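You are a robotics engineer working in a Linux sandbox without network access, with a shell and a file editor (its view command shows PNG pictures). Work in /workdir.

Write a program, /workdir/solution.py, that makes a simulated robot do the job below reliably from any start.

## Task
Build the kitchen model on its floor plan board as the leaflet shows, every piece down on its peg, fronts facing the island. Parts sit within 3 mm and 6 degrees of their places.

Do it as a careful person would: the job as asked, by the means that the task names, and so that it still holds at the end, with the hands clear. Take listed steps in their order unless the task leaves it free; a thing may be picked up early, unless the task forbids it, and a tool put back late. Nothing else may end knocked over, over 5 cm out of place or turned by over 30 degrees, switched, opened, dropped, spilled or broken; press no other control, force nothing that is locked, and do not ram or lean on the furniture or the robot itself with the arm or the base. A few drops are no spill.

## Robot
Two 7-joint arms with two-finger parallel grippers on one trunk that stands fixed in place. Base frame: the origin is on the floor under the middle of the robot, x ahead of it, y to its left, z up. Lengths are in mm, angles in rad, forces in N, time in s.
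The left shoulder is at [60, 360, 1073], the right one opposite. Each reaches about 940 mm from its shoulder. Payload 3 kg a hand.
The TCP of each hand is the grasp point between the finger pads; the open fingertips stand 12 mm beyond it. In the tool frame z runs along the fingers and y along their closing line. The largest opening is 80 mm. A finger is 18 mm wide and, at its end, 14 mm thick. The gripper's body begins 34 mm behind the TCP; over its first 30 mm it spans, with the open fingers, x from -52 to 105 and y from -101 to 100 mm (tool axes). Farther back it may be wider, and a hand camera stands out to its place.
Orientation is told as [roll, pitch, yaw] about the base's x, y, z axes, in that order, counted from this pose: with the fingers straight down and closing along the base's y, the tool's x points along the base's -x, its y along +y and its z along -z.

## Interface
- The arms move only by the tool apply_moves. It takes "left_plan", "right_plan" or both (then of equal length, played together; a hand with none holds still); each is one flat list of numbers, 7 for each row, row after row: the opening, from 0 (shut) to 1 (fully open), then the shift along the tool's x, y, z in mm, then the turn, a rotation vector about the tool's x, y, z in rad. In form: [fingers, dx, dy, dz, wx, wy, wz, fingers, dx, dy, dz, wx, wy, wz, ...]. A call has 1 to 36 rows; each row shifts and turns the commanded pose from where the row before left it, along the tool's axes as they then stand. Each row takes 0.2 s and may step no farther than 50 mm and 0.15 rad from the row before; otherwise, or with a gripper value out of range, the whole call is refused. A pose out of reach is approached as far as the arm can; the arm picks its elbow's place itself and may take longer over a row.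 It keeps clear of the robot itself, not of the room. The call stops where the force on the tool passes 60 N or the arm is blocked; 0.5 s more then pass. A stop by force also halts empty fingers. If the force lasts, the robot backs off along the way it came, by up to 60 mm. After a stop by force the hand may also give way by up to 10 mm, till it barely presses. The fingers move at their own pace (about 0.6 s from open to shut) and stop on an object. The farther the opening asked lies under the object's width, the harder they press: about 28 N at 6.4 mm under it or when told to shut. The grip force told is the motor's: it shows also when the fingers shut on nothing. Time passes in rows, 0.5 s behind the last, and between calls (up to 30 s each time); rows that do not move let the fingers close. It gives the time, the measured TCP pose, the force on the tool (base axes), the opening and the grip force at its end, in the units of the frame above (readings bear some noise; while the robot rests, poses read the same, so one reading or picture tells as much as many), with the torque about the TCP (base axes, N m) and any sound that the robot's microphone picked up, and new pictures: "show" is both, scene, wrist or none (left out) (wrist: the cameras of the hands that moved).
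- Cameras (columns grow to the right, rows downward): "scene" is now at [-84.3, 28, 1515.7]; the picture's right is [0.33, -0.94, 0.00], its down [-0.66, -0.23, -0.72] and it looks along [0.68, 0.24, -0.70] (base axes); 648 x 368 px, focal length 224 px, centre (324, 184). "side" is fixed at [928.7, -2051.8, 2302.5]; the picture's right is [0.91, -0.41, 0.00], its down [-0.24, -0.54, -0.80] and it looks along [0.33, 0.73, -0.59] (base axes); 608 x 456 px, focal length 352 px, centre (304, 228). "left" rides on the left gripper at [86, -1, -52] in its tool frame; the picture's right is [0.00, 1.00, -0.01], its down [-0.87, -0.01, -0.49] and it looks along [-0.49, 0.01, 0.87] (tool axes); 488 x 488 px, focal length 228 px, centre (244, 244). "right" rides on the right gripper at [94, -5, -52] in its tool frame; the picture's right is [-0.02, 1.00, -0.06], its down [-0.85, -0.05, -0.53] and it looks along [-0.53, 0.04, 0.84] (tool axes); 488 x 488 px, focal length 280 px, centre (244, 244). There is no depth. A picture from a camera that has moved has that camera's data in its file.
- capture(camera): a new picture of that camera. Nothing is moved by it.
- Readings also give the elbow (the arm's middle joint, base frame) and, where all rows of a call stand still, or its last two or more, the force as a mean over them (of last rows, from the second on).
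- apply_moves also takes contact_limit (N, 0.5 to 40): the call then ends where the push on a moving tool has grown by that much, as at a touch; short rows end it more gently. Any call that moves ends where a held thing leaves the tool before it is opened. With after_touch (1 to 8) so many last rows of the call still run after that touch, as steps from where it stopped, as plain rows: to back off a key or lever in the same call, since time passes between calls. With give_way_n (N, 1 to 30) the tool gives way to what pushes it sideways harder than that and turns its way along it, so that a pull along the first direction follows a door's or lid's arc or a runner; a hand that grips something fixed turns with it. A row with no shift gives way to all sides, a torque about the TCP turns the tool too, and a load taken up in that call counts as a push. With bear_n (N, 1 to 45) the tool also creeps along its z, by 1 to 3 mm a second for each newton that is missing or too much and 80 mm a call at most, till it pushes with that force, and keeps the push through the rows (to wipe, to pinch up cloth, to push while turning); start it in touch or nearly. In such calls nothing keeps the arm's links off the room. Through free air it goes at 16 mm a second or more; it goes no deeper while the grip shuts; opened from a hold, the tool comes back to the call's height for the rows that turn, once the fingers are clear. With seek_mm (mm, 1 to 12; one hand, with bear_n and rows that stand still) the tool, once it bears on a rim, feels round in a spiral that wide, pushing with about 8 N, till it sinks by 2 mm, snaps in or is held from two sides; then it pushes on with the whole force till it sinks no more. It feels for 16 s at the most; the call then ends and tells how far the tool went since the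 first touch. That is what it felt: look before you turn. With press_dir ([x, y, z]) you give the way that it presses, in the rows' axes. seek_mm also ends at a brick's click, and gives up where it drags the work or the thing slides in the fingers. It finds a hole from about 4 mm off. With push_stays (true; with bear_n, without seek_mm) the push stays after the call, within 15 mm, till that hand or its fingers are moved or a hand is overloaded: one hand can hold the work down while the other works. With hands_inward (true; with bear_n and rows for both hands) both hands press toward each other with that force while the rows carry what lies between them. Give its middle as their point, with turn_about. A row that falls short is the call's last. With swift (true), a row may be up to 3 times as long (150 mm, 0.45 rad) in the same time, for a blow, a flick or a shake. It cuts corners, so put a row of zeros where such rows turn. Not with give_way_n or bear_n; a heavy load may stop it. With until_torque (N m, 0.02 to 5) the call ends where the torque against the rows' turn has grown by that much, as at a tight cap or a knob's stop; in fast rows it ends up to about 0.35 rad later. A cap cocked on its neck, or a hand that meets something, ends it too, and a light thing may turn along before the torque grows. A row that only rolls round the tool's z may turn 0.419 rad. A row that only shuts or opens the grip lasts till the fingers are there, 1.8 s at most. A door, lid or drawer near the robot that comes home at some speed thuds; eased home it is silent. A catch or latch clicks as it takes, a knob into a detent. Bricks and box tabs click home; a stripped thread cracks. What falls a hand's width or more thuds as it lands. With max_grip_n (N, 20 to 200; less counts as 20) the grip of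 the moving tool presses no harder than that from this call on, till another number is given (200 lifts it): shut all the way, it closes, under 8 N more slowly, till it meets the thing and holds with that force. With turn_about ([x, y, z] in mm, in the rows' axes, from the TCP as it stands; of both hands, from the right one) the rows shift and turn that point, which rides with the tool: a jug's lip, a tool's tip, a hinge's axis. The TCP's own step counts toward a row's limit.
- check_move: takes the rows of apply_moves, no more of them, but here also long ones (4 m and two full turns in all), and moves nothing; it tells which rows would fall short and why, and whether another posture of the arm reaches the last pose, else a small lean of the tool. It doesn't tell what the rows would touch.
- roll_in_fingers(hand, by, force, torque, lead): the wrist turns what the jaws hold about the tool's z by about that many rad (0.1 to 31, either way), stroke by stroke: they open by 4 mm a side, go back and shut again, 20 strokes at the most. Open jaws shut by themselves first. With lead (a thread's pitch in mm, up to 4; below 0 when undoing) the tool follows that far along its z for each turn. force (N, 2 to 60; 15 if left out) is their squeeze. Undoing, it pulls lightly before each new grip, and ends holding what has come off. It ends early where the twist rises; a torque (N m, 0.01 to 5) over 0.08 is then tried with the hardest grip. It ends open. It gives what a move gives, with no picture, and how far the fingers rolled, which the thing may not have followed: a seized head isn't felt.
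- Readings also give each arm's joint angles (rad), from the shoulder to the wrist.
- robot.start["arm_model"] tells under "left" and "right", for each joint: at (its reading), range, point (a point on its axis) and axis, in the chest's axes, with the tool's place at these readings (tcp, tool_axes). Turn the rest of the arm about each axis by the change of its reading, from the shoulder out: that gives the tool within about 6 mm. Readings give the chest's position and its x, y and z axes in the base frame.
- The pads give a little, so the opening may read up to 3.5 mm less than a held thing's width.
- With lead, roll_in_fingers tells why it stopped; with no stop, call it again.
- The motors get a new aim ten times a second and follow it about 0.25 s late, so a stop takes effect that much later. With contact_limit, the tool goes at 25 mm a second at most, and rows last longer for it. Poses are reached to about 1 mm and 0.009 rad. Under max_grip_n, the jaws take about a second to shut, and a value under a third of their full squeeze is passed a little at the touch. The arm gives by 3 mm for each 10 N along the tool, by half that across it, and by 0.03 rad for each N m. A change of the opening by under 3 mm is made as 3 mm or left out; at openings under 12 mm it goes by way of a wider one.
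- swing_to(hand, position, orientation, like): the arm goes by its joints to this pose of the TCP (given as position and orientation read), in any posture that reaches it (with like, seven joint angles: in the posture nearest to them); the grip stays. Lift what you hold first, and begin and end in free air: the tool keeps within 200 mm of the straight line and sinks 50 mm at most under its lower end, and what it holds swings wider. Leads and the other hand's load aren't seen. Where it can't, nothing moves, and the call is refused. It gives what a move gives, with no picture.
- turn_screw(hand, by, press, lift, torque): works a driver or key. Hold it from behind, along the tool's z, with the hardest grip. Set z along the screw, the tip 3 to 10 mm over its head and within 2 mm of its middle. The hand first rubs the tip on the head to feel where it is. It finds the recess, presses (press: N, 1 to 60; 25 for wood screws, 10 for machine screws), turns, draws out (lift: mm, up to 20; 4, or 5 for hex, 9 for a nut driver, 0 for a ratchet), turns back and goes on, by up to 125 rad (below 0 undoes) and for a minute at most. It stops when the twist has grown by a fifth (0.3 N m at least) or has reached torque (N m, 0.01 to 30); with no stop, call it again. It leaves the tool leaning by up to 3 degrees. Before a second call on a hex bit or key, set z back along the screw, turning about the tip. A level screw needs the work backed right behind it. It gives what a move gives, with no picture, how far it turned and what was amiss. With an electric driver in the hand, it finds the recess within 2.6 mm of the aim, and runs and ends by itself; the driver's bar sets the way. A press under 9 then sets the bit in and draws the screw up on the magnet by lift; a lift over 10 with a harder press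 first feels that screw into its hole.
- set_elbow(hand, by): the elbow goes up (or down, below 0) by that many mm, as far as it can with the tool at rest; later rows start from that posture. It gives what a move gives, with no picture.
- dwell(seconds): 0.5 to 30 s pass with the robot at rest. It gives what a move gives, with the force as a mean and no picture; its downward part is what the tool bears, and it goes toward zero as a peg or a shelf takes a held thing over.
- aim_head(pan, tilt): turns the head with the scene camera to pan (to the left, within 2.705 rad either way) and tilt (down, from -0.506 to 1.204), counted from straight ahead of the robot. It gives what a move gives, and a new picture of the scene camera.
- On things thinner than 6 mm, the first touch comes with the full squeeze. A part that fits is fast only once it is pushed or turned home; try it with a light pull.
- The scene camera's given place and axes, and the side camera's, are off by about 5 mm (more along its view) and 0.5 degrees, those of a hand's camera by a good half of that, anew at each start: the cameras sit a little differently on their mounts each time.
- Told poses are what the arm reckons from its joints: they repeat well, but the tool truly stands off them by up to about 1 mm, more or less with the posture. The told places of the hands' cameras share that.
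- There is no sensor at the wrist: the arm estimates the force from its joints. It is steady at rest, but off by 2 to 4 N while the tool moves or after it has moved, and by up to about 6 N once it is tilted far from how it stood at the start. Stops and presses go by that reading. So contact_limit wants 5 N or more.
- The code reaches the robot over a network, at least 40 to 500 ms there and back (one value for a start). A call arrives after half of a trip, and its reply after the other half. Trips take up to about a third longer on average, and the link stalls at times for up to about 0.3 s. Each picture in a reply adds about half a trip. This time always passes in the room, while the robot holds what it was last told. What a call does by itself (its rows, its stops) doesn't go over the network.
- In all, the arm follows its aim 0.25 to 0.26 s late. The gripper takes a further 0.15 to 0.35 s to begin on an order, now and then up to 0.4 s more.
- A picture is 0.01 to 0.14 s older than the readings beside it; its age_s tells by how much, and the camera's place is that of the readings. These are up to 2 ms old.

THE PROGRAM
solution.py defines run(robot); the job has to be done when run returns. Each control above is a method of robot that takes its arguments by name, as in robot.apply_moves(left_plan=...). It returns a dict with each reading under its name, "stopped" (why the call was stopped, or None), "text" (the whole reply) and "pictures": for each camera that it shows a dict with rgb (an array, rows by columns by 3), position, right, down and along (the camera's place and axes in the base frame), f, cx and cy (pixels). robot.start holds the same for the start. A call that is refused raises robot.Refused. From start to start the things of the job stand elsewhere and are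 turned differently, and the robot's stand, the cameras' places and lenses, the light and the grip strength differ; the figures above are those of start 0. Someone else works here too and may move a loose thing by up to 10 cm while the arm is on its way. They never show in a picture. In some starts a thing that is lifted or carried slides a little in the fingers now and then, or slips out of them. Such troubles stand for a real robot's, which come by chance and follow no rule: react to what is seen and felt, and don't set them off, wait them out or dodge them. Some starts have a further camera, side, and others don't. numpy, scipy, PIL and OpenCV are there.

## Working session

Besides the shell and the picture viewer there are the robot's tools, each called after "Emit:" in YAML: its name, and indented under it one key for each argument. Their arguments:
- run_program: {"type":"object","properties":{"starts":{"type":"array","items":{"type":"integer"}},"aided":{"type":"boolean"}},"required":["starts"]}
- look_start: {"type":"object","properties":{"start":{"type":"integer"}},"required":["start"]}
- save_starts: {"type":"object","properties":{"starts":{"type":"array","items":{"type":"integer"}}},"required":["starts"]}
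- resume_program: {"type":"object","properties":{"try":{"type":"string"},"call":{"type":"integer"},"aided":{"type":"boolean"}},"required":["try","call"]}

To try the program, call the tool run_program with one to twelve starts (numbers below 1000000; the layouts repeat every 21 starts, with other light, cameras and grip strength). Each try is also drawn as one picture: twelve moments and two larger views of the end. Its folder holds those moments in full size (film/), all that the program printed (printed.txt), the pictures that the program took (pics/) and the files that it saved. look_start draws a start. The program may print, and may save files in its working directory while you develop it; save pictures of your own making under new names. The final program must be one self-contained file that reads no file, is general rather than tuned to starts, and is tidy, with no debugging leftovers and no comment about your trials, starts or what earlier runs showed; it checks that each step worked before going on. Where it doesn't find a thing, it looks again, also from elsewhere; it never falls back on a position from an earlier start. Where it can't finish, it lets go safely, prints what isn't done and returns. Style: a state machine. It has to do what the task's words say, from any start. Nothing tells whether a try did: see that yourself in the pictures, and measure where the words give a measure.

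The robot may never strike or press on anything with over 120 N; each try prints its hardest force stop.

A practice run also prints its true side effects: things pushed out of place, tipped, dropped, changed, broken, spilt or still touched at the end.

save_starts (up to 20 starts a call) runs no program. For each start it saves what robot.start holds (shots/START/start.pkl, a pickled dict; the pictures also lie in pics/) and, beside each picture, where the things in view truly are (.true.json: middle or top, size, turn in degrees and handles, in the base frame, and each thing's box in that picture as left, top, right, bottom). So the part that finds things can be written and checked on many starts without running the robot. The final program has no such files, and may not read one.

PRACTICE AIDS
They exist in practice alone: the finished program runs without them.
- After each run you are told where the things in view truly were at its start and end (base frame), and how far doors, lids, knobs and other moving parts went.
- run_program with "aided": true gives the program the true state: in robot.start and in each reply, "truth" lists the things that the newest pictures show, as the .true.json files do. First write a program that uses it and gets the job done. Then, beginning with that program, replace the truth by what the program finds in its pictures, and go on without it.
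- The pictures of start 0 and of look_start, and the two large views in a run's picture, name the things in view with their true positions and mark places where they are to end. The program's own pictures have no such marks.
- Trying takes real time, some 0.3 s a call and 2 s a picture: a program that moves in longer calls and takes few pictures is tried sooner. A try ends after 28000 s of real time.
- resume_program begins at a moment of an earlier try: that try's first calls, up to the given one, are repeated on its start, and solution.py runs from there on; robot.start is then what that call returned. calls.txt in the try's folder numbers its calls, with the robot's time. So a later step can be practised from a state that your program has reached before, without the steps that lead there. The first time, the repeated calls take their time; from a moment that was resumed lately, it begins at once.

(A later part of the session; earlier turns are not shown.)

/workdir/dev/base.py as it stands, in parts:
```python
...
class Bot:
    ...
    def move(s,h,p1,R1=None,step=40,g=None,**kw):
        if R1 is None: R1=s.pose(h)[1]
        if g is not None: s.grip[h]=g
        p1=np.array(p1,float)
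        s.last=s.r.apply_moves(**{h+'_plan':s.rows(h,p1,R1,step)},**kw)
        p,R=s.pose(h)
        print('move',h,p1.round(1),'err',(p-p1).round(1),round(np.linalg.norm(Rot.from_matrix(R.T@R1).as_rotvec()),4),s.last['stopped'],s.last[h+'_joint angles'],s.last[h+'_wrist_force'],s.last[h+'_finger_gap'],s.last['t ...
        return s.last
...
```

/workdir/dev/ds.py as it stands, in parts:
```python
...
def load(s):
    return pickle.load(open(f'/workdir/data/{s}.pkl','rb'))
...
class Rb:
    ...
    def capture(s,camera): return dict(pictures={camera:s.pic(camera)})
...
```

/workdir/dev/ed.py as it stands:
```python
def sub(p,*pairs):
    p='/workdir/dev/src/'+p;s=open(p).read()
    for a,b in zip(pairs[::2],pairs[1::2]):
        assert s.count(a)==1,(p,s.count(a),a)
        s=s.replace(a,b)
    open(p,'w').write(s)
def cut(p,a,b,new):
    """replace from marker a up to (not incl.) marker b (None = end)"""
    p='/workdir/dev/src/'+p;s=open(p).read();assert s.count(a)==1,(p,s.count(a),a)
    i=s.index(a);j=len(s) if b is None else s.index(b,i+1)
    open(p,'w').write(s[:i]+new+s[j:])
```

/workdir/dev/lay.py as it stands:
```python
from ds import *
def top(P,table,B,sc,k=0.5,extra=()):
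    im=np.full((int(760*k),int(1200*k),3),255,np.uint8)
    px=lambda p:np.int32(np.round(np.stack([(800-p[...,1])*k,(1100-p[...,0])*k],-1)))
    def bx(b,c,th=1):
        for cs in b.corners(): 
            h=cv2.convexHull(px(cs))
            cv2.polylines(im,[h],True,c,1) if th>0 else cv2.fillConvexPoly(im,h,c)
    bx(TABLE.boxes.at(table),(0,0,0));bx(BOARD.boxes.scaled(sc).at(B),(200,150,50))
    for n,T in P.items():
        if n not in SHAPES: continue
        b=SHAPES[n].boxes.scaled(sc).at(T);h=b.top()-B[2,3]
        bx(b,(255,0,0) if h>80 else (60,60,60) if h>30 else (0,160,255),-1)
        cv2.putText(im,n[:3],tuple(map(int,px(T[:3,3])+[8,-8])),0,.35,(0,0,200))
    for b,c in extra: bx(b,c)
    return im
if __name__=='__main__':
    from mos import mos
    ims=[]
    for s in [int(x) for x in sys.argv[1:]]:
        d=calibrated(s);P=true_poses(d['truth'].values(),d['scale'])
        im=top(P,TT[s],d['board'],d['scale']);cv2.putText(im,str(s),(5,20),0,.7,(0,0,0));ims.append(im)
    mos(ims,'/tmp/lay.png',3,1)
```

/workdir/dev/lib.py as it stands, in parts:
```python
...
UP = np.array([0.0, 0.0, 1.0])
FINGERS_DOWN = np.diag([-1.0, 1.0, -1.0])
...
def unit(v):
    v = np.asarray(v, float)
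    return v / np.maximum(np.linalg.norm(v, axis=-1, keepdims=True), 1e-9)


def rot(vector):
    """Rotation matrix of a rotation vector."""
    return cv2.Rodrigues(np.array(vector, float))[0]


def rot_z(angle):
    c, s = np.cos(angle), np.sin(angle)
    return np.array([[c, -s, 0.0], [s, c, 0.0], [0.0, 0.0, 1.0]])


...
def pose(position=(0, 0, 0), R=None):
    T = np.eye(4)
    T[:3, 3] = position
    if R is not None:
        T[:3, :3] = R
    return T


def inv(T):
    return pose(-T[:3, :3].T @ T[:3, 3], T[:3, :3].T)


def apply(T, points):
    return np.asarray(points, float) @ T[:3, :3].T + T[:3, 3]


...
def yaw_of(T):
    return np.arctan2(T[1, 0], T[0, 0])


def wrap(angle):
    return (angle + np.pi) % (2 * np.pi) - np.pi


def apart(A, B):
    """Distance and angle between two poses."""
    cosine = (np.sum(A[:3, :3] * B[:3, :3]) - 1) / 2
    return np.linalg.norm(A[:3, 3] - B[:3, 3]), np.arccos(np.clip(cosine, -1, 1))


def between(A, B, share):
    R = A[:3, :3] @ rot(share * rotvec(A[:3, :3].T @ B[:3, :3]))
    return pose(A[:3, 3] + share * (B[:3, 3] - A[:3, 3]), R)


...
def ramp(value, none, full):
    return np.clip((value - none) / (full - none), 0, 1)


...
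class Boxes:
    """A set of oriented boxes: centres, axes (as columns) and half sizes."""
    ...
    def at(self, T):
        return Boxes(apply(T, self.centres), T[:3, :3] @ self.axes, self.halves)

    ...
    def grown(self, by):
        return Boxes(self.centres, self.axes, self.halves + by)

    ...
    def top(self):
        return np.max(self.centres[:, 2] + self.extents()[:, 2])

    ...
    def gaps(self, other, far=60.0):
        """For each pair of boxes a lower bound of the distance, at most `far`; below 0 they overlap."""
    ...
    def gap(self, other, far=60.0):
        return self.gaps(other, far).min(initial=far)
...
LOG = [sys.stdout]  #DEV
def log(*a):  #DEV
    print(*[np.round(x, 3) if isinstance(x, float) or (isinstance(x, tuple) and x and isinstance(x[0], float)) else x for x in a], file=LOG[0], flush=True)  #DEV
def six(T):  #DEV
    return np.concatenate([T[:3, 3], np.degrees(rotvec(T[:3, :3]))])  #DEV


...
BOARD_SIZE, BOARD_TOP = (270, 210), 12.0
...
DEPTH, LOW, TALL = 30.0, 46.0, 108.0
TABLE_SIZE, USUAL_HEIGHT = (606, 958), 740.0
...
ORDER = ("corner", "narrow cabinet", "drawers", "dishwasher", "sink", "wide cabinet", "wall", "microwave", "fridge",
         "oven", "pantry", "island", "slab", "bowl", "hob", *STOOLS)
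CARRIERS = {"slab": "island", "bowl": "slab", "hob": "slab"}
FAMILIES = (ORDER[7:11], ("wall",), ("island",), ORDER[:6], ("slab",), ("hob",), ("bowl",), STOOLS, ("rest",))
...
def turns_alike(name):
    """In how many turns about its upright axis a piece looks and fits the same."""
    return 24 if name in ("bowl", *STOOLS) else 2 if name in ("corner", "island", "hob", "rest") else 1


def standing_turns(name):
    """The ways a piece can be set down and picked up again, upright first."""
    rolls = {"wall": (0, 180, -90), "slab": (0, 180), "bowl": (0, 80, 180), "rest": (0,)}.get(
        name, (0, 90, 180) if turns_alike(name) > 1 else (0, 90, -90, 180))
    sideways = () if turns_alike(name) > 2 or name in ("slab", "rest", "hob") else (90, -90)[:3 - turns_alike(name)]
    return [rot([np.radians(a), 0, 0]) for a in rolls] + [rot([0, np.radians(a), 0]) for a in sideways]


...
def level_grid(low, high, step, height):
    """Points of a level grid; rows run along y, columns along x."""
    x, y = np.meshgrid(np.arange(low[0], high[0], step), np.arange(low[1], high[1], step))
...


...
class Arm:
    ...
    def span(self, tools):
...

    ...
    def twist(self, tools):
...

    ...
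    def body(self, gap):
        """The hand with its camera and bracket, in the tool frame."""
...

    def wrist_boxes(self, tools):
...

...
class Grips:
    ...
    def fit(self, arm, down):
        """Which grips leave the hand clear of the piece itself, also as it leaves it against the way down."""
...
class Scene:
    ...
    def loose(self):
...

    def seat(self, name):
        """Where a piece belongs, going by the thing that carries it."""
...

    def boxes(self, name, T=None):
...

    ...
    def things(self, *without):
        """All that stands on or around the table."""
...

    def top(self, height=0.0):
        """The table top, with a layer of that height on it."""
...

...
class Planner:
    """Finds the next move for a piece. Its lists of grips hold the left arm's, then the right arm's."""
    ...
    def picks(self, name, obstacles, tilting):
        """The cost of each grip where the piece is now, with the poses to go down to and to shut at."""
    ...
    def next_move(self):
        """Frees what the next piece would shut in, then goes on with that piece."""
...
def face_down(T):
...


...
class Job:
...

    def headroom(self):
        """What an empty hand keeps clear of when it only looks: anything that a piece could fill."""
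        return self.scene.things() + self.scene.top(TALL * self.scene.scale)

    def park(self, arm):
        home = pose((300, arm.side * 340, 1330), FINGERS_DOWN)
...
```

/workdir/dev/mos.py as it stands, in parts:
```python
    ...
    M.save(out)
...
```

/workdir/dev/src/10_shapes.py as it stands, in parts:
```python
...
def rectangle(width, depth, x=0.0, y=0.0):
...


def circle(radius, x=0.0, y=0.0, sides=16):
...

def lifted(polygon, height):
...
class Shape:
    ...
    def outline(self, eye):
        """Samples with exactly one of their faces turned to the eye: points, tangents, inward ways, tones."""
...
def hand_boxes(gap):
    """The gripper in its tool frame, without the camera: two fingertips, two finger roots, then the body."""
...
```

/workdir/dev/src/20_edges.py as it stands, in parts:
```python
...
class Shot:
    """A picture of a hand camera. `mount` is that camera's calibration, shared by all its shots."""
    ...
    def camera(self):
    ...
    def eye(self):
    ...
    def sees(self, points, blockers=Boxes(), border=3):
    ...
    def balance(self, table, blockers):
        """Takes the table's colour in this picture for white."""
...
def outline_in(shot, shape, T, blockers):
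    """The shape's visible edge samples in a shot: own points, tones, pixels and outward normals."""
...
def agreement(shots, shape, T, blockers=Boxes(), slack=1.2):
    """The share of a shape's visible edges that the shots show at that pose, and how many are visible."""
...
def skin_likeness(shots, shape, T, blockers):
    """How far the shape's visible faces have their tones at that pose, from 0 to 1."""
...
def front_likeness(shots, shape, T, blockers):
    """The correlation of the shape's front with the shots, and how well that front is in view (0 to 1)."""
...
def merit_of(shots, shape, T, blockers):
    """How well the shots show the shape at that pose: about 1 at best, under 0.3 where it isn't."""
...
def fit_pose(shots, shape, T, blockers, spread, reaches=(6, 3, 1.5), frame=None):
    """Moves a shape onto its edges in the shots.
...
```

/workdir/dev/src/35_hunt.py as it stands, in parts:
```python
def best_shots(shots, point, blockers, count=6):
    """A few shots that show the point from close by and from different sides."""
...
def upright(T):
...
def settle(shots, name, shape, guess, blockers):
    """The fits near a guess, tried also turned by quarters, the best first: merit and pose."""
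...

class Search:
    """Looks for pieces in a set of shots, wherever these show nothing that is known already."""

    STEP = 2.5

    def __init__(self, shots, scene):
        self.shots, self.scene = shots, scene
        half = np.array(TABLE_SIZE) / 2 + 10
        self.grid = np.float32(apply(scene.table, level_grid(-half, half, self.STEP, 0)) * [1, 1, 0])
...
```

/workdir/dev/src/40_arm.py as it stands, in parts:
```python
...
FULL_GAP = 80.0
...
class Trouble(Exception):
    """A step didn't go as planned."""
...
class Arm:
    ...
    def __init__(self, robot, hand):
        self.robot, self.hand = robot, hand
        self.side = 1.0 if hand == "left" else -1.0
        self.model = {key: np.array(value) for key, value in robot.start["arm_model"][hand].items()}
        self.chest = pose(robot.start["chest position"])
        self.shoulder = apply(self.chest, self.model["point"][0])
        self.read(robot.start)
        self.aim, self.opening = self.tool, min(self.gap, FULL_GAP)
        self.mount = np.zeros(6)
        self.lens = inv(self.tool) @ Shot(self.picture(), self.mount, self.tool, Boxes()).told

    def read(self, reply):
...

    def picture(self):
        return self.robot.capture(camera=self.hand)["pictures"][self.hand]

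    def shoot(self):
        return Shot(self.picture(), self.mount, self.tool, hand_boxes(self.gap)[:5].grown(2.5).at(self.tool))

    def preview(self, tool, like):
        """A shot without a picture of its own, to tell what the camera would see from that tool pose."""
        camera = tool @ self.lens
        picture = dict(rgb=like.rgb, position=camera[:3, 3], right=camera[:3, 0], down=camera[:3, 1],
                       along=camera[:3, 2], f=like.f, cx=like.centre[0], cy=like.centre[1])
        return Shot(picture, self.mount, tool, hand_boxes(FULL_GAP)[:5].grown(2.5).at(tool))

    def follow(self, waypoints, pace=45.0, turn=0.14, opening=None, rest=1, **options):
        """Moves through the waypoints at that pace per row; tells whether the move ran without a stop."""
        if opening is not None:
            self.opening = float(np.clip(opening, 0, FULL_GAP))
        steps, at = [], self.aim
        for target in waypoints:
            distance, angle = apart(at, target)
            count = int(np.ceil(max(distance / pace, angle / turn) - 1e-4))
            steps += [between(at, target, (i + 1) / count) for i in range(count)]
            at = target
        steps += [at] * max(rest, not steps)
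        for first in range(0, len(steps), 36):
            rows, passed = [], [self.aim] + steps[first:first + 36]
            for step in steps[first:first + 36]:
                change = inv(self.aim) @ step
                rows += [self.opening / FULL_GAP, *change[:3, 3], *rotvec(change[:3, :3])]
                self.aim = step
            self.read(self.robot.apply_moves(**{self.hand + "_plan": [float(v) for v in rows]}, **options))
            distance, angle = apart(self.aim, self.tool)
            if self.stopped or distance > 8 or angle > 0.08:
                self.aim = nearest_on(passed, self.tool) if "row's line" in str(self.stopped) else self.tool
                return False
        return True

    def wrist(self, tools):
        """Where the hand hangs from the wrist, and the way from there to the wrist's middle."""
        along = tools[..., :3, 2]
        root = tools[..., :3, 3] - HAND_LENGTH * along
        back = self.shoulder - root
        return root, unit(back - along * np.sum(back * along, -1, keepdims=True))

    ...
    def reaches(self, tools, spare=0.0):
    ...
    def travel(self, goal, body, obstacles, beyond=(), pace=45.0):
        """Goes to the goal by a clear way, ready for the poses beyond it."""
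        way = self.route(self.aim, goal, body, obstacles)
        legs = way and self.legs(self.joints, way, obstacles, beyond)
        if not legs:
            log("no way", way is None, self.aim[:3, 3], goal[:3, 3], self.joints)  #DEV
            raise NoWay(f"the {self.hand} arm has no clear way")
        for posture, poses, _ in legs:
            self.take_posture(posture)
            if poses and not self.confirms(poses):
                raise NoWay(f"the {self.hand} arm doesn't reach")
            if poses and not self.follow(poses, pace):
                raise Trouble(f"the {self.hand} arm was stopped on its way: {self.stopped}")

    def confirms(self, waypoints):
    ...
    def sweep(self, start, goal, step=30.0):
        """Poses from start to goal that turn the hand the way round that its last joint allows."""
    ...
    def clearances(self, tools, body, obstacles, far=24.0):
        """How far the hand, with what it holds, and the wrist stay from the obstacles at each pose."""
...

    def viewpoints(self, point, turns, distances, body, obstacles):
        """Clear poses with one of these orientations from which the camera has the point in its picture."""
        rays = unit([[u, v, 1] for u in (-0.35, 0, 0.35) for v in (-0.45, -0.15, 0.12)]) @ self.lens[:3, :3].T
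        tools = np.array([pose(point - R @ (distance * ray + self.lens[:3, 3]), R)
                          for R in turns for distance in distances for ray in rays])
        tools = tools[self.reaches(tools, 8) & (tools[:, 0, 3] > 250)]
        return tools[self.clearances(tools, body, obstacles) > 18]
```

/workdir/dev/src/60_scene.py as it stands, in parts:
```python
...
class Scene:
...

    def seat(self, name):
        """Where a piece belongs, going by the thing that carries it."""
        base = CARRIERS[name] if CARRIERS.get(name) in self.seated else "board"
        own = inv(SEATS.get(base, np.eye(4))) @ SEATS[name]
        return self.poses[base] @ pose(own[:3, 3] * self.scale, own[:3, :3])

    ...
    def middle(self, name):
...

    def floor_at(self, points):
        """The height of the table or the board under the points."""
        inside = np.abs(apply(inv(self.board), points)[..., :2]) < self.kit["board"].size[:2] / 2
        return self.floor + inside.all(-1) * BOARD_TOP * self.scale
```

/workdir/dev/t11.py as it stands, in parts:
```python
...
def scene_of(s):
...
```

View /tmp/o.png

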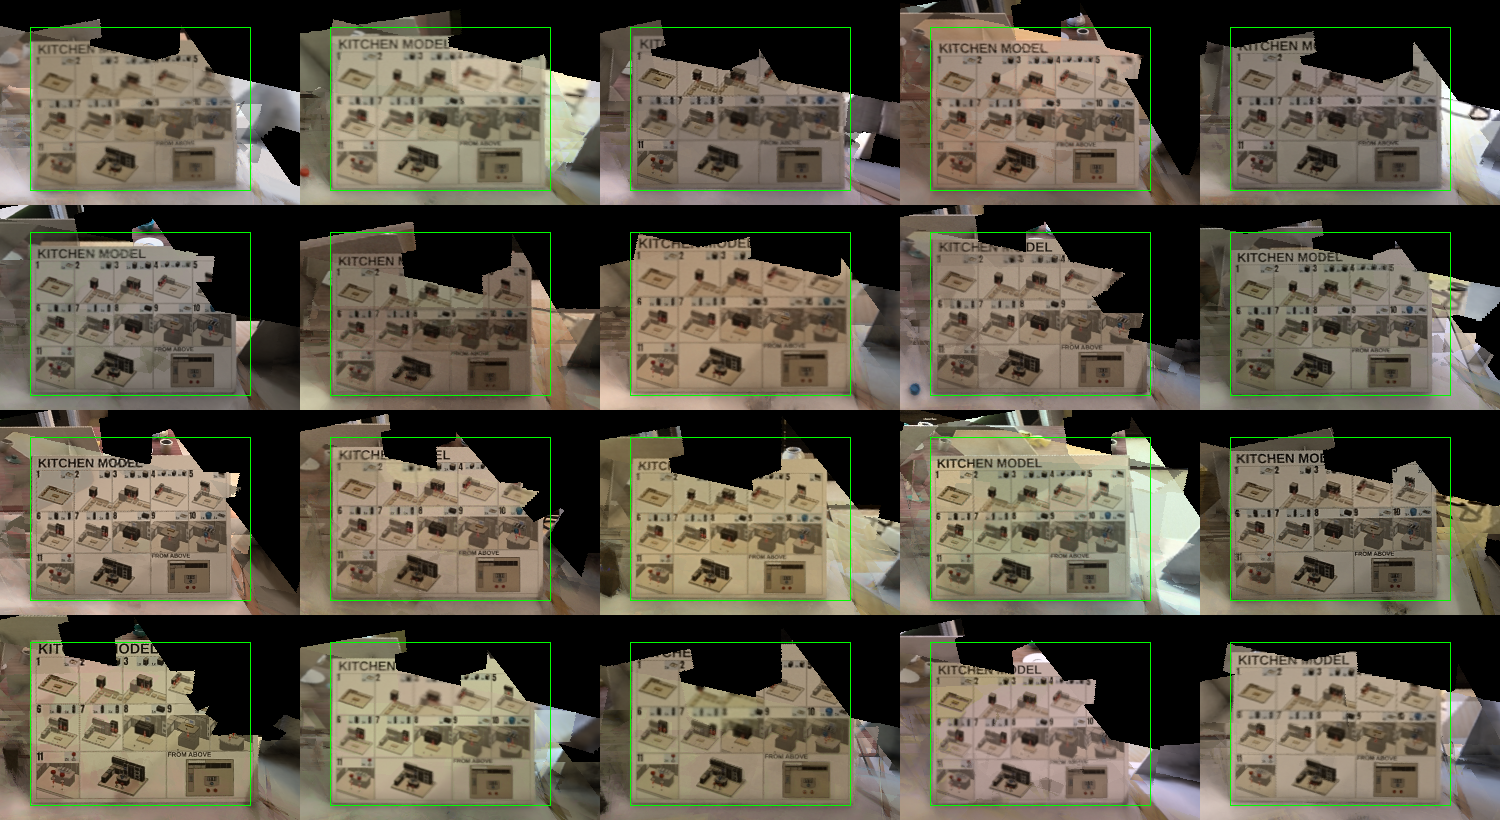

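```bash
cd /workdir/dev && python3 t12.py 13 && python3 - <<'E'
from t11 import *
S,arms=scene_of(13);P=Planner(S,arms)
T=S.poses['hob'];print(six(T),six(inv(S.table)@T))
G=P.grips['hob']
for a in arms:
    tools=T@G.poses;ok=(tools[:,2,2]<-.45)&(np.abs(tools[:,2,1])<.1)&G.fit(a,np.array([0,0,-1.]))
    for i in np.flatnonzero(ok)[np.argsort(a.span(tools[ok]))[:12]]:
        b=a.body(G.widths[i]+7).at(tools[i]);g=b.gaps(S.things('hob')+S.top()).min(1)
        print(a.hand,G.widths[i],np.degrees(np.arccos(-tools[i,2,2])).round(),a.span(tools[i]).round(),a.twist(tools[i]).round(2),g.round(),a.wrist_boxes(tools[i:i+1]).gap(S.things('hob')).round())
E
```

```text
13 hob pick [ 636. -126.  745.] all [inf, inf] noleaf [2.6, 0.2] nopieces [0.5, 0.3] none [0.2, 0.2]
13 hob seat [540. 117. 802.] all [2.7, 2.3] noleaf [2.7, 2.3] nopieces [0.2, 0.2] none [0.2, 0.2]
[ 636. -126.  745.    0.    0.  -82.] [  22.1  -224.45    0.      0.      0.    -81.85]
left 22.83286481840622 60.0 590.0 0.16 [  1.   1.   7.   9. -26. -18.  50.   4.  33. -22. -35.] 26.0
left 22.83286481840622 60.0 590.0 2.98 [  1.   1.   9.   7. -27. -21. -15.   4. -10.  60.  60.] 26.0
left 22.83286481840622 45.0 594.0 3.02 [  1.   1.  14.   7. -22. -12.  -0.  33.  18.  60.  60.] 36.0
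left 22.83286481840622 45.0 594.0 0.12 [  1.   1.   7.  14. -21.  -9.  57.  33.  43. -22. -12.] 36.0
left 22.83286481840622 60.0 600.0 0.14 [  1.   1.   7.   9. -28. -20.  49.   4.  31. -22. -26.] 16.0
left 22.83286481840622 60.0 600.0 3.0 [  1.   1.   9.   7. -29. -23.  -9.   4. -17.  60.  60.] 16.0
left 22.83286481840622 45.0 604.0 3.04 [  1.   1.  14.   7. -23. -14.  10.  33.  18.  60.  60.] 37.0
left 22.83286481840622 45.0 604.0 0.1 [  1.   1.   7.  14. -23. -11.  60.  33.  41. -22.  -7.] 37.0
left 22.83286481840622 30.0 606.0 0.07 [  1.   1.   8.  17. -16.  -2.  60.  59.  48. -10.  13.] 60.0
left 22.83286481840622 30.0 606.0 3.08 [  1.   1.  17.   8. -17.  -5.  17.  59.  38.  60.  60.] 60.0
left 22.83286481840622 60.0 607.0 3.02 [  1.   1.   9.   6. -30. -24.  -9.   4. -17.  60.  60.] 15.0
left 22.83286481840622 60.0 607.0 0.13 [  1.   1.   6.   9. -30. -22.  51.   4.  29. -22. -25.] 15.0
right 47.56846837167963 45.0 469.0 2.03 [ 1.  1. 14. 14. -7. -0.  0. 45. 21. 60. 60.] -41.0
right 47.56846837167963 45.0 469.0 1.11 [  1.   1.  14.  14.  -8.  -0.  58.  45.  54. -26.  -0.] -41.0
right 47.56846837167963 60.0 473.0 1.13 [  1.   1.   9.   9.  -8.  -5.  48.  21.  42. -17. -30.] -39.0
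right 47.56846837167963 60.0 473.0 2.01 [  1.   1.   9.   9.  -7.  -2. -19.  21.   8.  60.  60.] -39.0
right 47.56846837167963 30.0 476.0 1.08 [ 1.  1. 17. 17. -2. 16. 60. 60. 60.  2. 23.] 20.0
right 47.56846837167963 30.0 476.0 2.06 [ 1.  1. 17. 17. -1. 16. 14. 60. 41. 43. 60.] 20.0
right 47.56846837167963 15.0 502.0 2.09 [ 1.  1. 20. 20.  9. 29. 30. 60. 60. 13. 39.] 60.0
right 47.56846837167963 15.0 502.0 1.06 [ 1.  1. 20. 20.  9. 29. 49. 60. 60. 22. 46.] 60.0
right 22.83286481840622 30.0 532.0 2.41 [  1.   1.  10.  17. -29. -21.  25.  40.   5.  60.  60.] 60.0
right 22.83286481840622 30.0 532.0 0.73 [  1.   1.  17.  10. -30. -23.  59.  40.  30.   2.  21.] 60.0
right 22.83286481840622 15.0 533.0 0.65 [  1.   1.  19.  11. -26. -15.  58.  52.  39.  22.  25.] 60.0
right 22.83286481840622 15.0 533.0 2.49 [  1.   1.  11.  19. -25. -13.  28.  52.  21.  60.  60.] 60.0
```

```bash
cd /workdir/dev && python3 - <<'E'
from t11 import *
LOG[0]=open('/dev/null','w')
S,arms=scene_of(13);P=Planner(S,arms)
for k in range(45):
    n=ORDER[len(S.seated)]
    if n=='hob': break
    fixed=S.things(*S.loose());built=fixed+S.boxes(n,S.seat(n))
    print(n,[P.picks('hob',t,False)[0].min().round(1) for t in (fixed,built)])
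    m=None if n=='wall' else P.next_move()
    if not m or m.target is None: S.poses[n]=S.seat(n);S.seated.append(n)
    else: S.poses[m.name]=m.target
E
```

```text
corner [np.float64(0.3), np.float64(0.8)]
corner [np.float64(0.3), np.float64(0.8)]
narrow cabinet [np.float64(0.8), np.float64(0.8)]
drawers [np.float64(0.8), np.float64(0.8)]
dishwasher [np.float64(0.8), np.float64(0.8)]
sink [np.float64(0.8), np.float64(0.8)]
sink [np.float64(0.8), np.float64(0.8)]
wide cabinet [np.float64(0.8), np.float64(0.8)]
wall [np.float64(0.8), np.float64(inf)]
microwave [np.float64(inf), np.float64(inf)]
fridge [np.float64(inf), np.float64(inf)]
oven [np.float64(inf), np.float64(inf)]
pantry [np.float64(inf), np.float64(inf)]
island [np.float64(inf), np.float64(inf)]
slab [np.float64(inf), np.float64(inf)]
bowl [np.float64(inf), np.float64(inf)]
```

```bash
cd /workdir && df -h . | tail -1; du -sh runs; ls runs | tail -8; ls runs/010_start10 runs/010_start10/pics | head -30; head -c 700 runs/010_start10/calls.txt; echo; sed -n 18,60p runs/011_start*/log.txt | cut -c1-200 | head -36; python3 - <<'E'
import pickle
d=pickle.load(open('/workdir/data/1.pkl','rb'));print(list(d['truth'].values())[:2])
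E
```

```text
/dev/vda        252G  2.9G   79G   4% /
904M	runs
009_start17
009_start18
009_start19
009_start20
009_start21
010_start10
010_start17
011_start17
runs/010_start10:
calls.txt
film
film.png
log.pkl
log.txt
pics
printed.txt
solution.py

runs/010_start10/pics:
000_left.json
000_left.png
000_right.json
000_right.png
000_scene.json
000_scene.png
000_side.json
000_side.png
001_left.json
001_left.png
002_right.json
002_right.png
007_left.json
007_left.png
009_left.json
009_left.png
011_right.json
011_right.png
014_right.json
1 0.1 s capture
2 0.2 s capture
3 2.7 s apply_moves
4 4.7 s apply_moves
5 5.9 s apply_moves
6 5.9 s capture
7 7.9 s apply_moves
8 8.0 s capture
9 10.0 s apply_moves
10 10.1 s capture
11 12.1 s apply_moves
12 12.1 s capture
13 14.1 s check_move
14 17.2 s apply_moves
15 17.3 s check_move
16 20.7 s apply_moves
17 20.8 s capture
18 20.9 s check_move
19 22.8 s apply_moves
20 22.9 s capture
21 23.0 s check_move
22 26.2 s apply_moves
23 26.2 s capture
24 26.3 s check_move
25 29.7 s apply_moves
26 29.8 s capture
27 29.9 s check_move
28 32.5 s apply_moves
29 32.6 s capture
30 32.7 s check_move
31 36.3 s apply_moves
32 36.4 s capture
33 36.5 s check_move
34 39.8 s apply_moves
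35 39.9 s capture
36 40.0
cal left -1.4 -0.45 0 48 [-0.4   0.34  1.01  2.31 -0.94  0.3  -0.66]
cal left -2.8 -0.35 0 86 [-0.54  0.4   1.27  2.47 -1.18  0.42 -1.71]
calibrated [    0.96 10144.  ] [527.73  20.96 730.15   0.     0.   -84.28] 0.946 [array([ 0.75, -3.24,  2.7 ,  0.  , -0.  , -0.  ]), array([ 1.52,  0.13, -1.6 , -0.  , -0.  , -0.  ])]
('board', [528.0, 21.0, 743.0], -84.0, 0, [730.0, 757.0]) [255.0, 198.0, 26.0]
pick narrow cabinet 0.441 right [   0.      0.     38.5   127.28 -127.28    0.  ] 35.939
swing left [-0.19  0.32  0.94  2.49 -0.98  0.35 -1.85] [-0.3   0.2   1.03  2.51 -0.88  0.26 -1.9 ] [0.36 0.  ] t: 87.3
swing left [ 0.15  0.25  0.61  2.52 -0.79  0.29 -1.99] [ 0.02  0.13  0.73  2.54 -0.67  0.2  -2.06] [0.38 0.  ] t: 88.7
swing left [ 0.49  0.17  0.29  2.54 -0.59  0.22 -2.12] [ 0.34  0.1   0.43  2.56 -0.53  0.17 -2.16] [0.55 0.  ] t: 90.1
swing left [ 0.83  0.09 -0.04  2.57 -0.39  0.15 -2.26] [ 0.77  0.09  0.02  2.57 -0.38  0.15 -2.27] [0.48 0.  ] t: 91.5
swing right [-0.72 -1.02  0.29  2.1   0.29  2.01 -0.43] [-0.65 -0.96  0.31  2.11  0.27  1.95 -0.37] [0.37 0.  ] t: 104.1
swing right [-0.34 -0.95  0.16  2.11  0.15  1.95 -0.19] [-0.29 -0.89  0.17  2.12  0.14  1.9  -0.14] [0.41 0.  ] t: 105.5
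swing right [ 0.03 -0.87  0.03  2.13  0.02  1.88  0.05] [ 0.02 -0.87  0.03  2.13  0.02  1.88  0.04] [0.33 0.01] t: 107.0
refit [ 0.16 -0.03  0.    0.    0.    0.25] [ 1. 54.] ('narrow cabinet', [388.0, 18.0, 752.0], 37.0, 0, [730.0, 774.0])
down [-0.01  0.3  -0.24 -0.   -0.    0.17] [-0.1 -1.5  0.1] t: 116.9
closed 35.3 35.939 [-0.2 -1.5  0.1] 43.0 t: 118.8
gripped [-0.52  0.5   0.57  0.23  0.86 -0.09] [ 0.94 54.  ] ('narrow cabinet', [388.0, 18.0, 752.0], 37.0, 0, [730.0, 774.0])
t: 120.4
lifted [-0.51  0.56  0.2   0.24  0.88 -0.09] [ 0.94 54.  ] ('narrow cabinet', [388.0, 19.0, 777.0], 37.0, 0, [755.0, 798.0])
[-0.33 -0.16 14.4 ]
rel [0. 0. 0.] {} -> [-0.44 -0.25 14.2 ] [-1.3 -0.5  0. ] 126.3 None ["right joints allow a turn about the tool's z of: [1.92, -4.712]"]
rel [0. 0. 0.] {} -> [-0.43 -0.15 14.3 ] [-1.1 -0.5  0. ] 127.1 None ["right joints allow a turn about the tool's z of: [1.92, -4.712]"]
rel [0. 0. 0.] {} -> [-0.44 -0.25 14.3 ] [-1.2 -0.5  0. ] 127.9 None ["right joints allow a turn about the tool's z of: [1.92, -4.712]"]
rel [ 0.5 -0.   0. ] {} -> [ 0.76 -0.37 13.8 ] [-1.3 -0.9 -0.4] 128.7 None ["right joints allow a turn about the tool's z of: [1.92, -4.712]"]
rel [ 0.5 -0.   0. ] {} -> [ 0.66 -0.36 13.9 ] [-1.4 -0.9 -0.4] 129.6 None ["right joints allow a turn about the tool's z of: [1.92, -4.712]"]
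rel [ 0.5 -0.   0. ] {} -> [ 1.74 -0.57 13.9 ] [-1.5 -0.6 -0.1] 130.3 None ["right joints allow a turn about the tool's z of: [1.92, -4.712]"]
rel [-0.5  0.  -0. ] {} -> [ 0.67 -0.26 14.1 ] [-1.3 -0.8 -0.2] 131.2 None ["right joints allow a turn about the tool's z of: [1.92, -4.712]"]
rel [-0.5  0.  -0. ] {} -> [ 0.77 -0.27 14.1 ] [-1.3 -0.8 -0.1] 132.0 None ["right joints allow a turn about the tool's z of: [1.92, -4.712]"]
rel [-0.5  0.  -0. ] {} -> [-0.43 -0.15 14.  ] [-1.2 -0.7 -0.4] 132.8 None ["right joints allow a turn about the tool's z of: [1.92, -4.712]"]
rel [-0.   0.5  0. ] {} -> [-0.33 -0.16 13.9 ] [-1.2 -0.6 -0.4] 133.7 None ["right joints allow a turn about the tool's z of: [1.92, -4.712]"]
rel [-0.   0.5  0. ] {} -> [-0.24  0.73 13.9 ] [-1.5 -0.5 -0.5] 134.5 None ["right joints allow a turn about the tool's z of: [1.92, -4.712]"]
rel [-0.   0.5  0. ] {} -> [-0.35  0.64 13.9 ] [-1.5 -0.6 -0.5] 135.3 None ["right joints allow a turn about the tool's z of: [1.92, -4.712]"]
rel [ 0.  -0.5 -0. ] {} -> [-0.35  0.64 13.9 ] [-1.5 -0.5 -0.4] 136.1 None ["right joints allow a turn about the tool's z of: [1.92, -4.712]"]
rel [ 0.  -0.5 -0. ] {} -> [-0.35  0.64 13.9 ] [-1.5 -0.5 -0.4] 136.9 None ["right joints allow a turn about the tool's z of: [1.92, -4.712]"]
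rel [ 0.  -0.5 -0. ] {} -> [-0.53 -0.14 14.6 ] [-1.4 -0.8 -0.4] 137.8 None ["right joints allow a turn about the tool's z of: [1.92, -4.712]"]
rel [-0. -0. -4.] {} -> [-0.24 -0.27  9.8 ] [-1.5 -0.6 -0.1] 138.7 None ["right joints allow a turn about the tool's z of: [1.92, -4.712]"]
rel [0. 0. 4.] {} -> [-0.05 -0.39 14.6 ] [-1.9 -0.6 -1. ] 139.5 None ["right joints allow a turn about the tool's z of: [1.92, -4.712]"]
[{'name': 'floor plan board', 'centre': [625.0, 108.0, 764.0], 'size': [286.0, 223.0, 30.0], 'yaw': -81.0, 'tilt': 0, 'foot_top_z': [749.0, 778.0]}, {'name': 'corner block', 'centre': [476.0, 472.0, 773.0], 'size': [34.0, 32.0, 49.0], 'yaw': 29.0, 'tilt': 0, 'foot_top_z': [749.0, 798.0]}]
```

```bash
cd /workdir/dev && python3 - <<'E'
from ed import *
sub('40_arm.py','''        self.lens = inv(self.tool) @ Shot(self.picture(), self.mount, self.tool, Boxes()).told
''','''        self.first_shot = self.shoot()
        self.lens = inv(self.tool) @ self.first_shot.told
''')
cut('40_arm.py','    def picture(self):','    def follow(','''    def shoot(self):
        picture = self.robot.capture(camera=self.hand)["pictures"][self.hand]
        return Shot(picture, self.mount, self.tool, hand_screen(self.gap).at(self.tool))

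    def preview(self, tool):
        """A shot with a stale picture, to tell what the camera would see from that tool pose."""
        shot = copy.copy(self.first_shot)
        shot.told, shot.blockers = tool @ self.lens, hand_screen(FULL_GAP).at(tool)
        return shot

''')
sub('40_arm.py','''    def wrist(self, tools):''','''    def move(self, waypoints, pace=45.0, **options):
        if not self.follow(waypoints, pace, **options):
            raise Trouble(f"the {self.hand} arm was stopped ({self.stopped or 'it fell short'})")

    def correction(self, target):
        """The aim that would bring the tool from where it reads to the target."""
        return target @ inv(self.tool) @ self.aim

    def home_in(self, target, point, tolerance):
        """Corrects the aim until a point that rides with the tool stands above its place at the target."""
        for share in (1.0, 0.7, 0.5):
            if np.linalg.norm((apply(target, point) - apply(self.tool, point))[:2]) < tolerance:
                break
            self.move([between(self.aim, self.correction(target), share)], 6.0, rest=0)

    def wrist(self, tools):''',
'''            if poses and not self.follow(poses, pace):
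                raise Trouble(f"the {self.hand} arm was stopped on its way: {self.stopped}")
''','''            if poses:
                self.move(poses, pace)
''')
cut('40_arm.py','    def viewpoints(',None,'''    def viewpoints(self, chance, points, ways, near, obstacles, count=12000):
        """Clear poses, drawn by chance, from which the camera faces one of the points from about its way."""
        pick = chance.integers(len(points), size=count)
        outward = unit(ways[pick] + chance.normal(0, 0.25, (count, 3)))
        eyes = points[pick] + outward * near * chance.uniform(0.7, 1.8, (count, 1))
        leans, headings = chance.normal(0, 0.35, (count, 3)) * [1, 1, 0], chance.uniform(-np.pi, np.pi, (count, 1)) * UP
        tools = np.tile(np.eye(4), (count, 1, 1))
        tools[:, :3, :3] = (Rotation.from_rotvec(leans) * Rotation.from_rotvec(headings)).as_matrix() @ FINGERS_DOWN
        tools[:, :3, 3] = eyes - tools[:, :3, :3] @ self.lens[:3, 3]
        facing = np.sum(tools[:, :3, :3] @ self.lens[:3, 2] * outward, 1) < -0.87
        ahead = (tools[:, 0, 3] > 280) & (tools[:, 1, 3] * self.side > -300)
        tools = tools[facing & ahead & (np.linalg.norm(leans, axis=1) < 0.7) & self.reaches(tools, 10)][:600]
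        return tools[self.clearances(tools, self.body(FULL_GAP), obstacles) > 18][:250]
''')
open('src/10_shapes.py','a').write('''

def hand_screen(gap):
    """What the gripper hides from its own camera."""
    return hand_boxes(gap)[:5].grown(2.5)
''')
sub('60_scene.py','''    def seat(self, name):''','''    def next_piece(self):
        return next((name for name in ORDER if name not in self.seated), None)

    def unseat(self, name):
        """Takes a piece, and what it carries, off the list of the seated ones."""
        self.seated = [other for other in self.seated if other != name]
        for other in self.riders(name):
            self.unseat(other)

    def forget(self, name):
        self.unseat(name)
        self.poses.pop(name, None)

    def riders(self, name):
        return [other for other in self.seated if CARRIERS.get(other, "board") == name]

    def update(self, name, T):
        """Gives a thing a new pose; what is seated on it goes along."""
        for other in self.riders(name):
            self.update(other, T @ inv(self.poses[name]) @ self.poses[other])
        self.poses[name] = T

    def sits(self, name, T):
        """Whether a piece at that pose is down on its peg."""
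        offset, turns = inv(self.seat(name)) @ T, turns_alike(name)
        return (np.hypot(*offset[:2, 3]) < 2.8 and abs(offset[2, 3]) < 3 and offset[2, 2] > np.cos(0.08)
                and (turns > 2 or abs(wrap(yaw_of(offset) * turns)) < 0.1 * turns))

    def seat(self, name):''',
'''    def floor_at(self''','''    def headroom(self):
        """What an empty hand keeps clear of until it has looked: all that a piece could fill."""
        return self.things() + self.top((TALL + 8) * self.scale)

    def floor_at(self''')
E
cat > src/62_lookout.py <<'E'


# ---------------------------------------------------------------- looking

PIECES = (*ORDER, "rest")
QUARTERS = np.array([rot_z(i * np.pi / 2)[:, 0] for i in range(4)])


class Lookout:
    """Takes pictures with the hands' cameras and keeps the scene up to date by them."""

    def __init__(self, scene, arms):
        self.scene, self.arms = scene, arms
        self.chance = np.random.default_rng(0)
        self.doubts = set()     # things that a picture didn't show where they should be
        self.confirmed = {}     # how often each thing was doubted and then found unmoved

    def park(self, arm):
        home = pose((300, arm.side * 340, 1330), FINGERS_DOWN)
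        if apart(arm.aim, home)[0] > 5:
            arm.travel(home, arm.body(arm.opening), self.scene.things() + self.scene.top())

    def make_way_for(self, arm):
        self.park(self.arms[arm is self.arms[0]])

    def shoot(self, arm):
        shot = arm.shoot().balance(self.scene.table, self.scene.screens() + self.scene.boxes("board")[:1])
        record(self.scene, shot)  #DEV
        return shot

    def glance(self, arm):
        """A shot from where the hand is. What it should show, and doesn't, falls under doubt."""
        scene, shot = self.scene, self.shoot(arm)
        for name, T in scene.poses.items():
            shape, screens = scene.kit[name], scene.screens(name)
            if np.linalg.norm(shot.eye - T[:3, 3]) < 350 and share_in_view(shot, shape, T, screens) > 0.45:
                presence = agreement([shot], shape, T, screens, slack_of(shot, T))[0]
                presence *= ramp(skin_likeness([shot], shape, T, screens), 0.1, 0.5)
                if presence < 0.6: log("  presence", name, presence, share_in_view(shot, shape, T, screens))  #DEV
                if presence < 0.35 - 0.12 * self.confirmed.get(name, 0):
                    self.doubts.add(name)
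        return shot

    def look(self, points, ways, count, near, arms=None):
        """Takes up to that many shots that show the points, each from about its way and that near."""
        room, screens, shots = self.scene.headroom(), self.scene.screens(), []
        views = [(arm, tool) for arm in arms or self.arms for tool in arm.viewpoints(self.chance, points, ways, near, room)]
        worth = np.zeros((len(views) + 1, len(points)))
        for row, (arm, tool) in zip(worth, views):
            shot = arm.preview(tool)
            rays = shot.eye - points
            row[:] = (np.minimum(1, near / np.linalg.norm(rays, axis=1)) ** 3 * ramp(np.sum(unit(rays) * ways, 1), 0.6, 0.9)
                      * (1 - apart(arm.aim, tool)[0] / 5000 - apart(arm.aim, tool)[1] / 40))
            row[row > 0.05] *= shot.sees(points[row > 0.05], screens, 25)
        seen = np.full(len(points), 0.05)
        for _ in range(3):
            chosen = best_cover(worth, seen, count - len(shots))
            for arm in sorted(self.arms, key=lambda arm: arm.aim[2, 3]):
                todo = [i for i in chosen if views[i][0] is arm]
                while todo:
                    i = min(todo, key=lambda i: len(arm.sweep(arm.aim, views[i][1])))
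                    todo.remove(i)
                    if self.visit(*views[i]):
                        shots.append(self.shoot(arm))
                        seen = np.maximum(seen, worth[i])
                    worth[i] = 0
        log("look", len(views), len(shots), seen.mean())  #DEV
        return shots

    def visit(self, arm, tool):
        try:
            self.make_way_for(arm)
            arm.opening = FULL_GAP
            arm.travel(tool, arm.body(FULL_GAP), self.scene.headroom())
        except NoWay as trouble:
            log("visit", trouble, six(tool))  #DEV
            return False
        return True

    def look_at_board(self, arm):
        """Shots of the board from all round, to calibrate that hand's camera by."""
        corners = apply(self.scene.board, lifted(rectangle(170, 130), BOARD_TOP + 8))
        ways = unit(lifted(circle(0.9, sides=6), 1))
        return self.look(np.repeat(corners, len(ways), 0), np.tile(ways, (4, 1)), 6, 280, [arm])

    def look_over(self, places=None, radius=140.0):
        """Shots of the table, or only of its parts round some places, from all sides."""
        scene, half = self.scene, np.array(TABLE_SIZE) / 2
        cells = apply(scene.table, level_grid(15 - half, half, 57, 0)).reshape(-1, 3)
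        cells = cells[np.any(apply(inv(scene.leaflet), cells)[:, :2] * [-1, 1] > -50, 1)]
        if places is not None:
            distances = np.linalg.norm(cells[:, None, :2] - np.array(places)[:, :2], axis=2).min(1)
            cells = cells[distances < radius + distances.min()]
        points = np.repeat(np.concatenate([cells + 25 * UP, cells + 95 * UP]), 4, 0)
        ways = np.tile(unit(QUARTERS @ rot_z(np.pi / 4) + 1.2 * UP), (2 * len(cells), 1))
        return self.look(points, ways, 4 + len(cells) // 8, 300)

    def look_around(self, names, count):
        """Close shots of the pieces' sides."""
        scene, points, ways = self.scene, [], []
        for name in names:
            R, size = scene.poses[name][:3, :3], scene.kit[name].size
            for axis, side in itertools.product(np.argsort(np.abs(R[2]))[:2], (-1, 1)):
                points.append(scene.middle(name) + side * R[:, axis] * (size[axis] / 2 + 3))
                ways.append(unit(side * R[:, axis] + UP))
        return self.look(np.array(points), np.array(ways), count, 210)

    def certain(self, name, shots):
        """Whether the shots show a piece well enough to tell which one it is and where its front is."""
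        scene = self.scene
        shape, T, screens = scene.kit[name], scene.poses[name], scene.screens(name)
        merit = merit_of(best_shots(shots, scene.middle(name), screens), shape, T, screens)
        likeness, in_view = front_likeness(shots, shape, T, screens)
        log("  certain?", name, six(T), merit, likeness, in_view)  #DEV
        return merit > 0.35 and (shape.marks is None or face_down(T) or (in_view > 0.9 and likeness > 0.45))

    def review(self, names, shots):
        """Fits the pieces anew where they were; those that the shots don't show there are forgotten."""
        scene = self.scene
        for name in names:
            shape, before, screens = scene.kit[name], scene.poses[name], scene.screens(name)
            merit, T = refit(best_shots(shots, scene.middle(name), screens), name, shape, before, screens)
            log("  review", name, merit, six(inv(before) @ T), name in scene.seated and six(inv(scene.seat(name)) @ T))  #DEV
            scene.poses[name] = T
            if merit < 0.25:
                scene.forget(name)
            elif not scene.sits(name, T):
                scene.unseat(name)
            unmoved = name in scene.poses and apart(before, T)[0] < 2
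            self.confirmed[name] = unmoved * (self.confirmed.get(name, 0) + (name in self.doubts))

    def ways_to_rest(self, name, fallen):
        """Orientations and heights at which to look for a piece."""
        floor = self.scene.floor
        ways = [(np.eye(3), floor)]
        if fallen:
            ways = list(itertools.product(standing_turns(name), (floor, floor + (BOARD_TOP + 2) * self.scene.scale)))
        if name == "wall":
            ways += [(np.eye(3), floor + 9.5)] + [(rot([np.radians(roll), 0, 0]), floor) for roll in (78, 88, 98)]
        return ways

    def find(self, shots, fallen):
        """Looks in the shots for the pieces that the scene lacks; gives the names of those that are found."""
        scene, found = self.scene, []
        search = Search(shots, scene)
        for family in FAMILIES:
            names = [name for name in family if name not in scene.poses]
            for name, (_, T) in search.find(names, lambda name: self.ways_to_rest(name, fallen), 0.17).items():
                scene.poses[name] = T
                found.append(name)
        for name in found:
            shape, screens = scene.kit[name], scene.screens(name)
            T = settle(shots, name, shape, scene.poses[name], screens)[0][1]
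            scene.poses[name] = refit(best_shots(shots, scene.middle(name), screens), name, shape, T, screens)[1]
        return found


def best_cover(worth, seen, count):
    """Picks up to that many rows of worth, each time the one that adds most to what is seen."""
    chosen = []
    for _ in range(count):
        gains = np.maximum(worth - seen, 0).sum(1)
        if gains.max() > 0.1:
            chosen.append(gains.argmax())
            seen = np.maximum(seen, worth[chosen[-1]])
    return chosen
E
cat >> src/20_edges.py <<'E'


def share_in_view(shot, shape, T, blockers):
    """The share of a shape's outline that nothing hides from the shot."""
    return len(outline_in(shot, shape, T, blockers)[0]) / max(1, len(shape.outline(apply(inv(T), shot.eye))[0]))


def slack_of(shot, T, distance=2.0):
    """That distance at the pose, in pixels."""
    return max(1.5, distance * shot.f / np.linalg.norm(shot.eye - T[:3, 3]))
E
python3 - <<'E'
import sys;sys.path.insert(0,'/workdir/dev')
from ed import *
sub('35_hunt.py','''class Search:''','''def refit(shots, name, shape, T, blockers):
    """The fit near a pose: at its height and lean, unless the shots clearly show others. Gives merit and pose."""
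    yaw = 0.1 * (turns_alike(name) < 3 or not upright(T))
    level = fit_pose(shots, shape, T, blockers, [3, 3, 0, 0, 0, yaw], (5, 3, 1.5))
    leaning = fit_pose(shots, shape, level, blockers, [4, 4, 5, 0.15, 0.15, yaw], (8, 6, 4, 2.5, 1.5))
    merits = [merit_of(shots, shape, fit, blockers) for fit in (level, leaning)]
    log("  refit", name, np.array(merits), six(inv(level) @ leaning))  #DEV
    return (merits[1], leaning) if merits[1] > merits[0] + 0.15 else (merits[0], level)


class Search:''')
E
```

```text
(no output)
```

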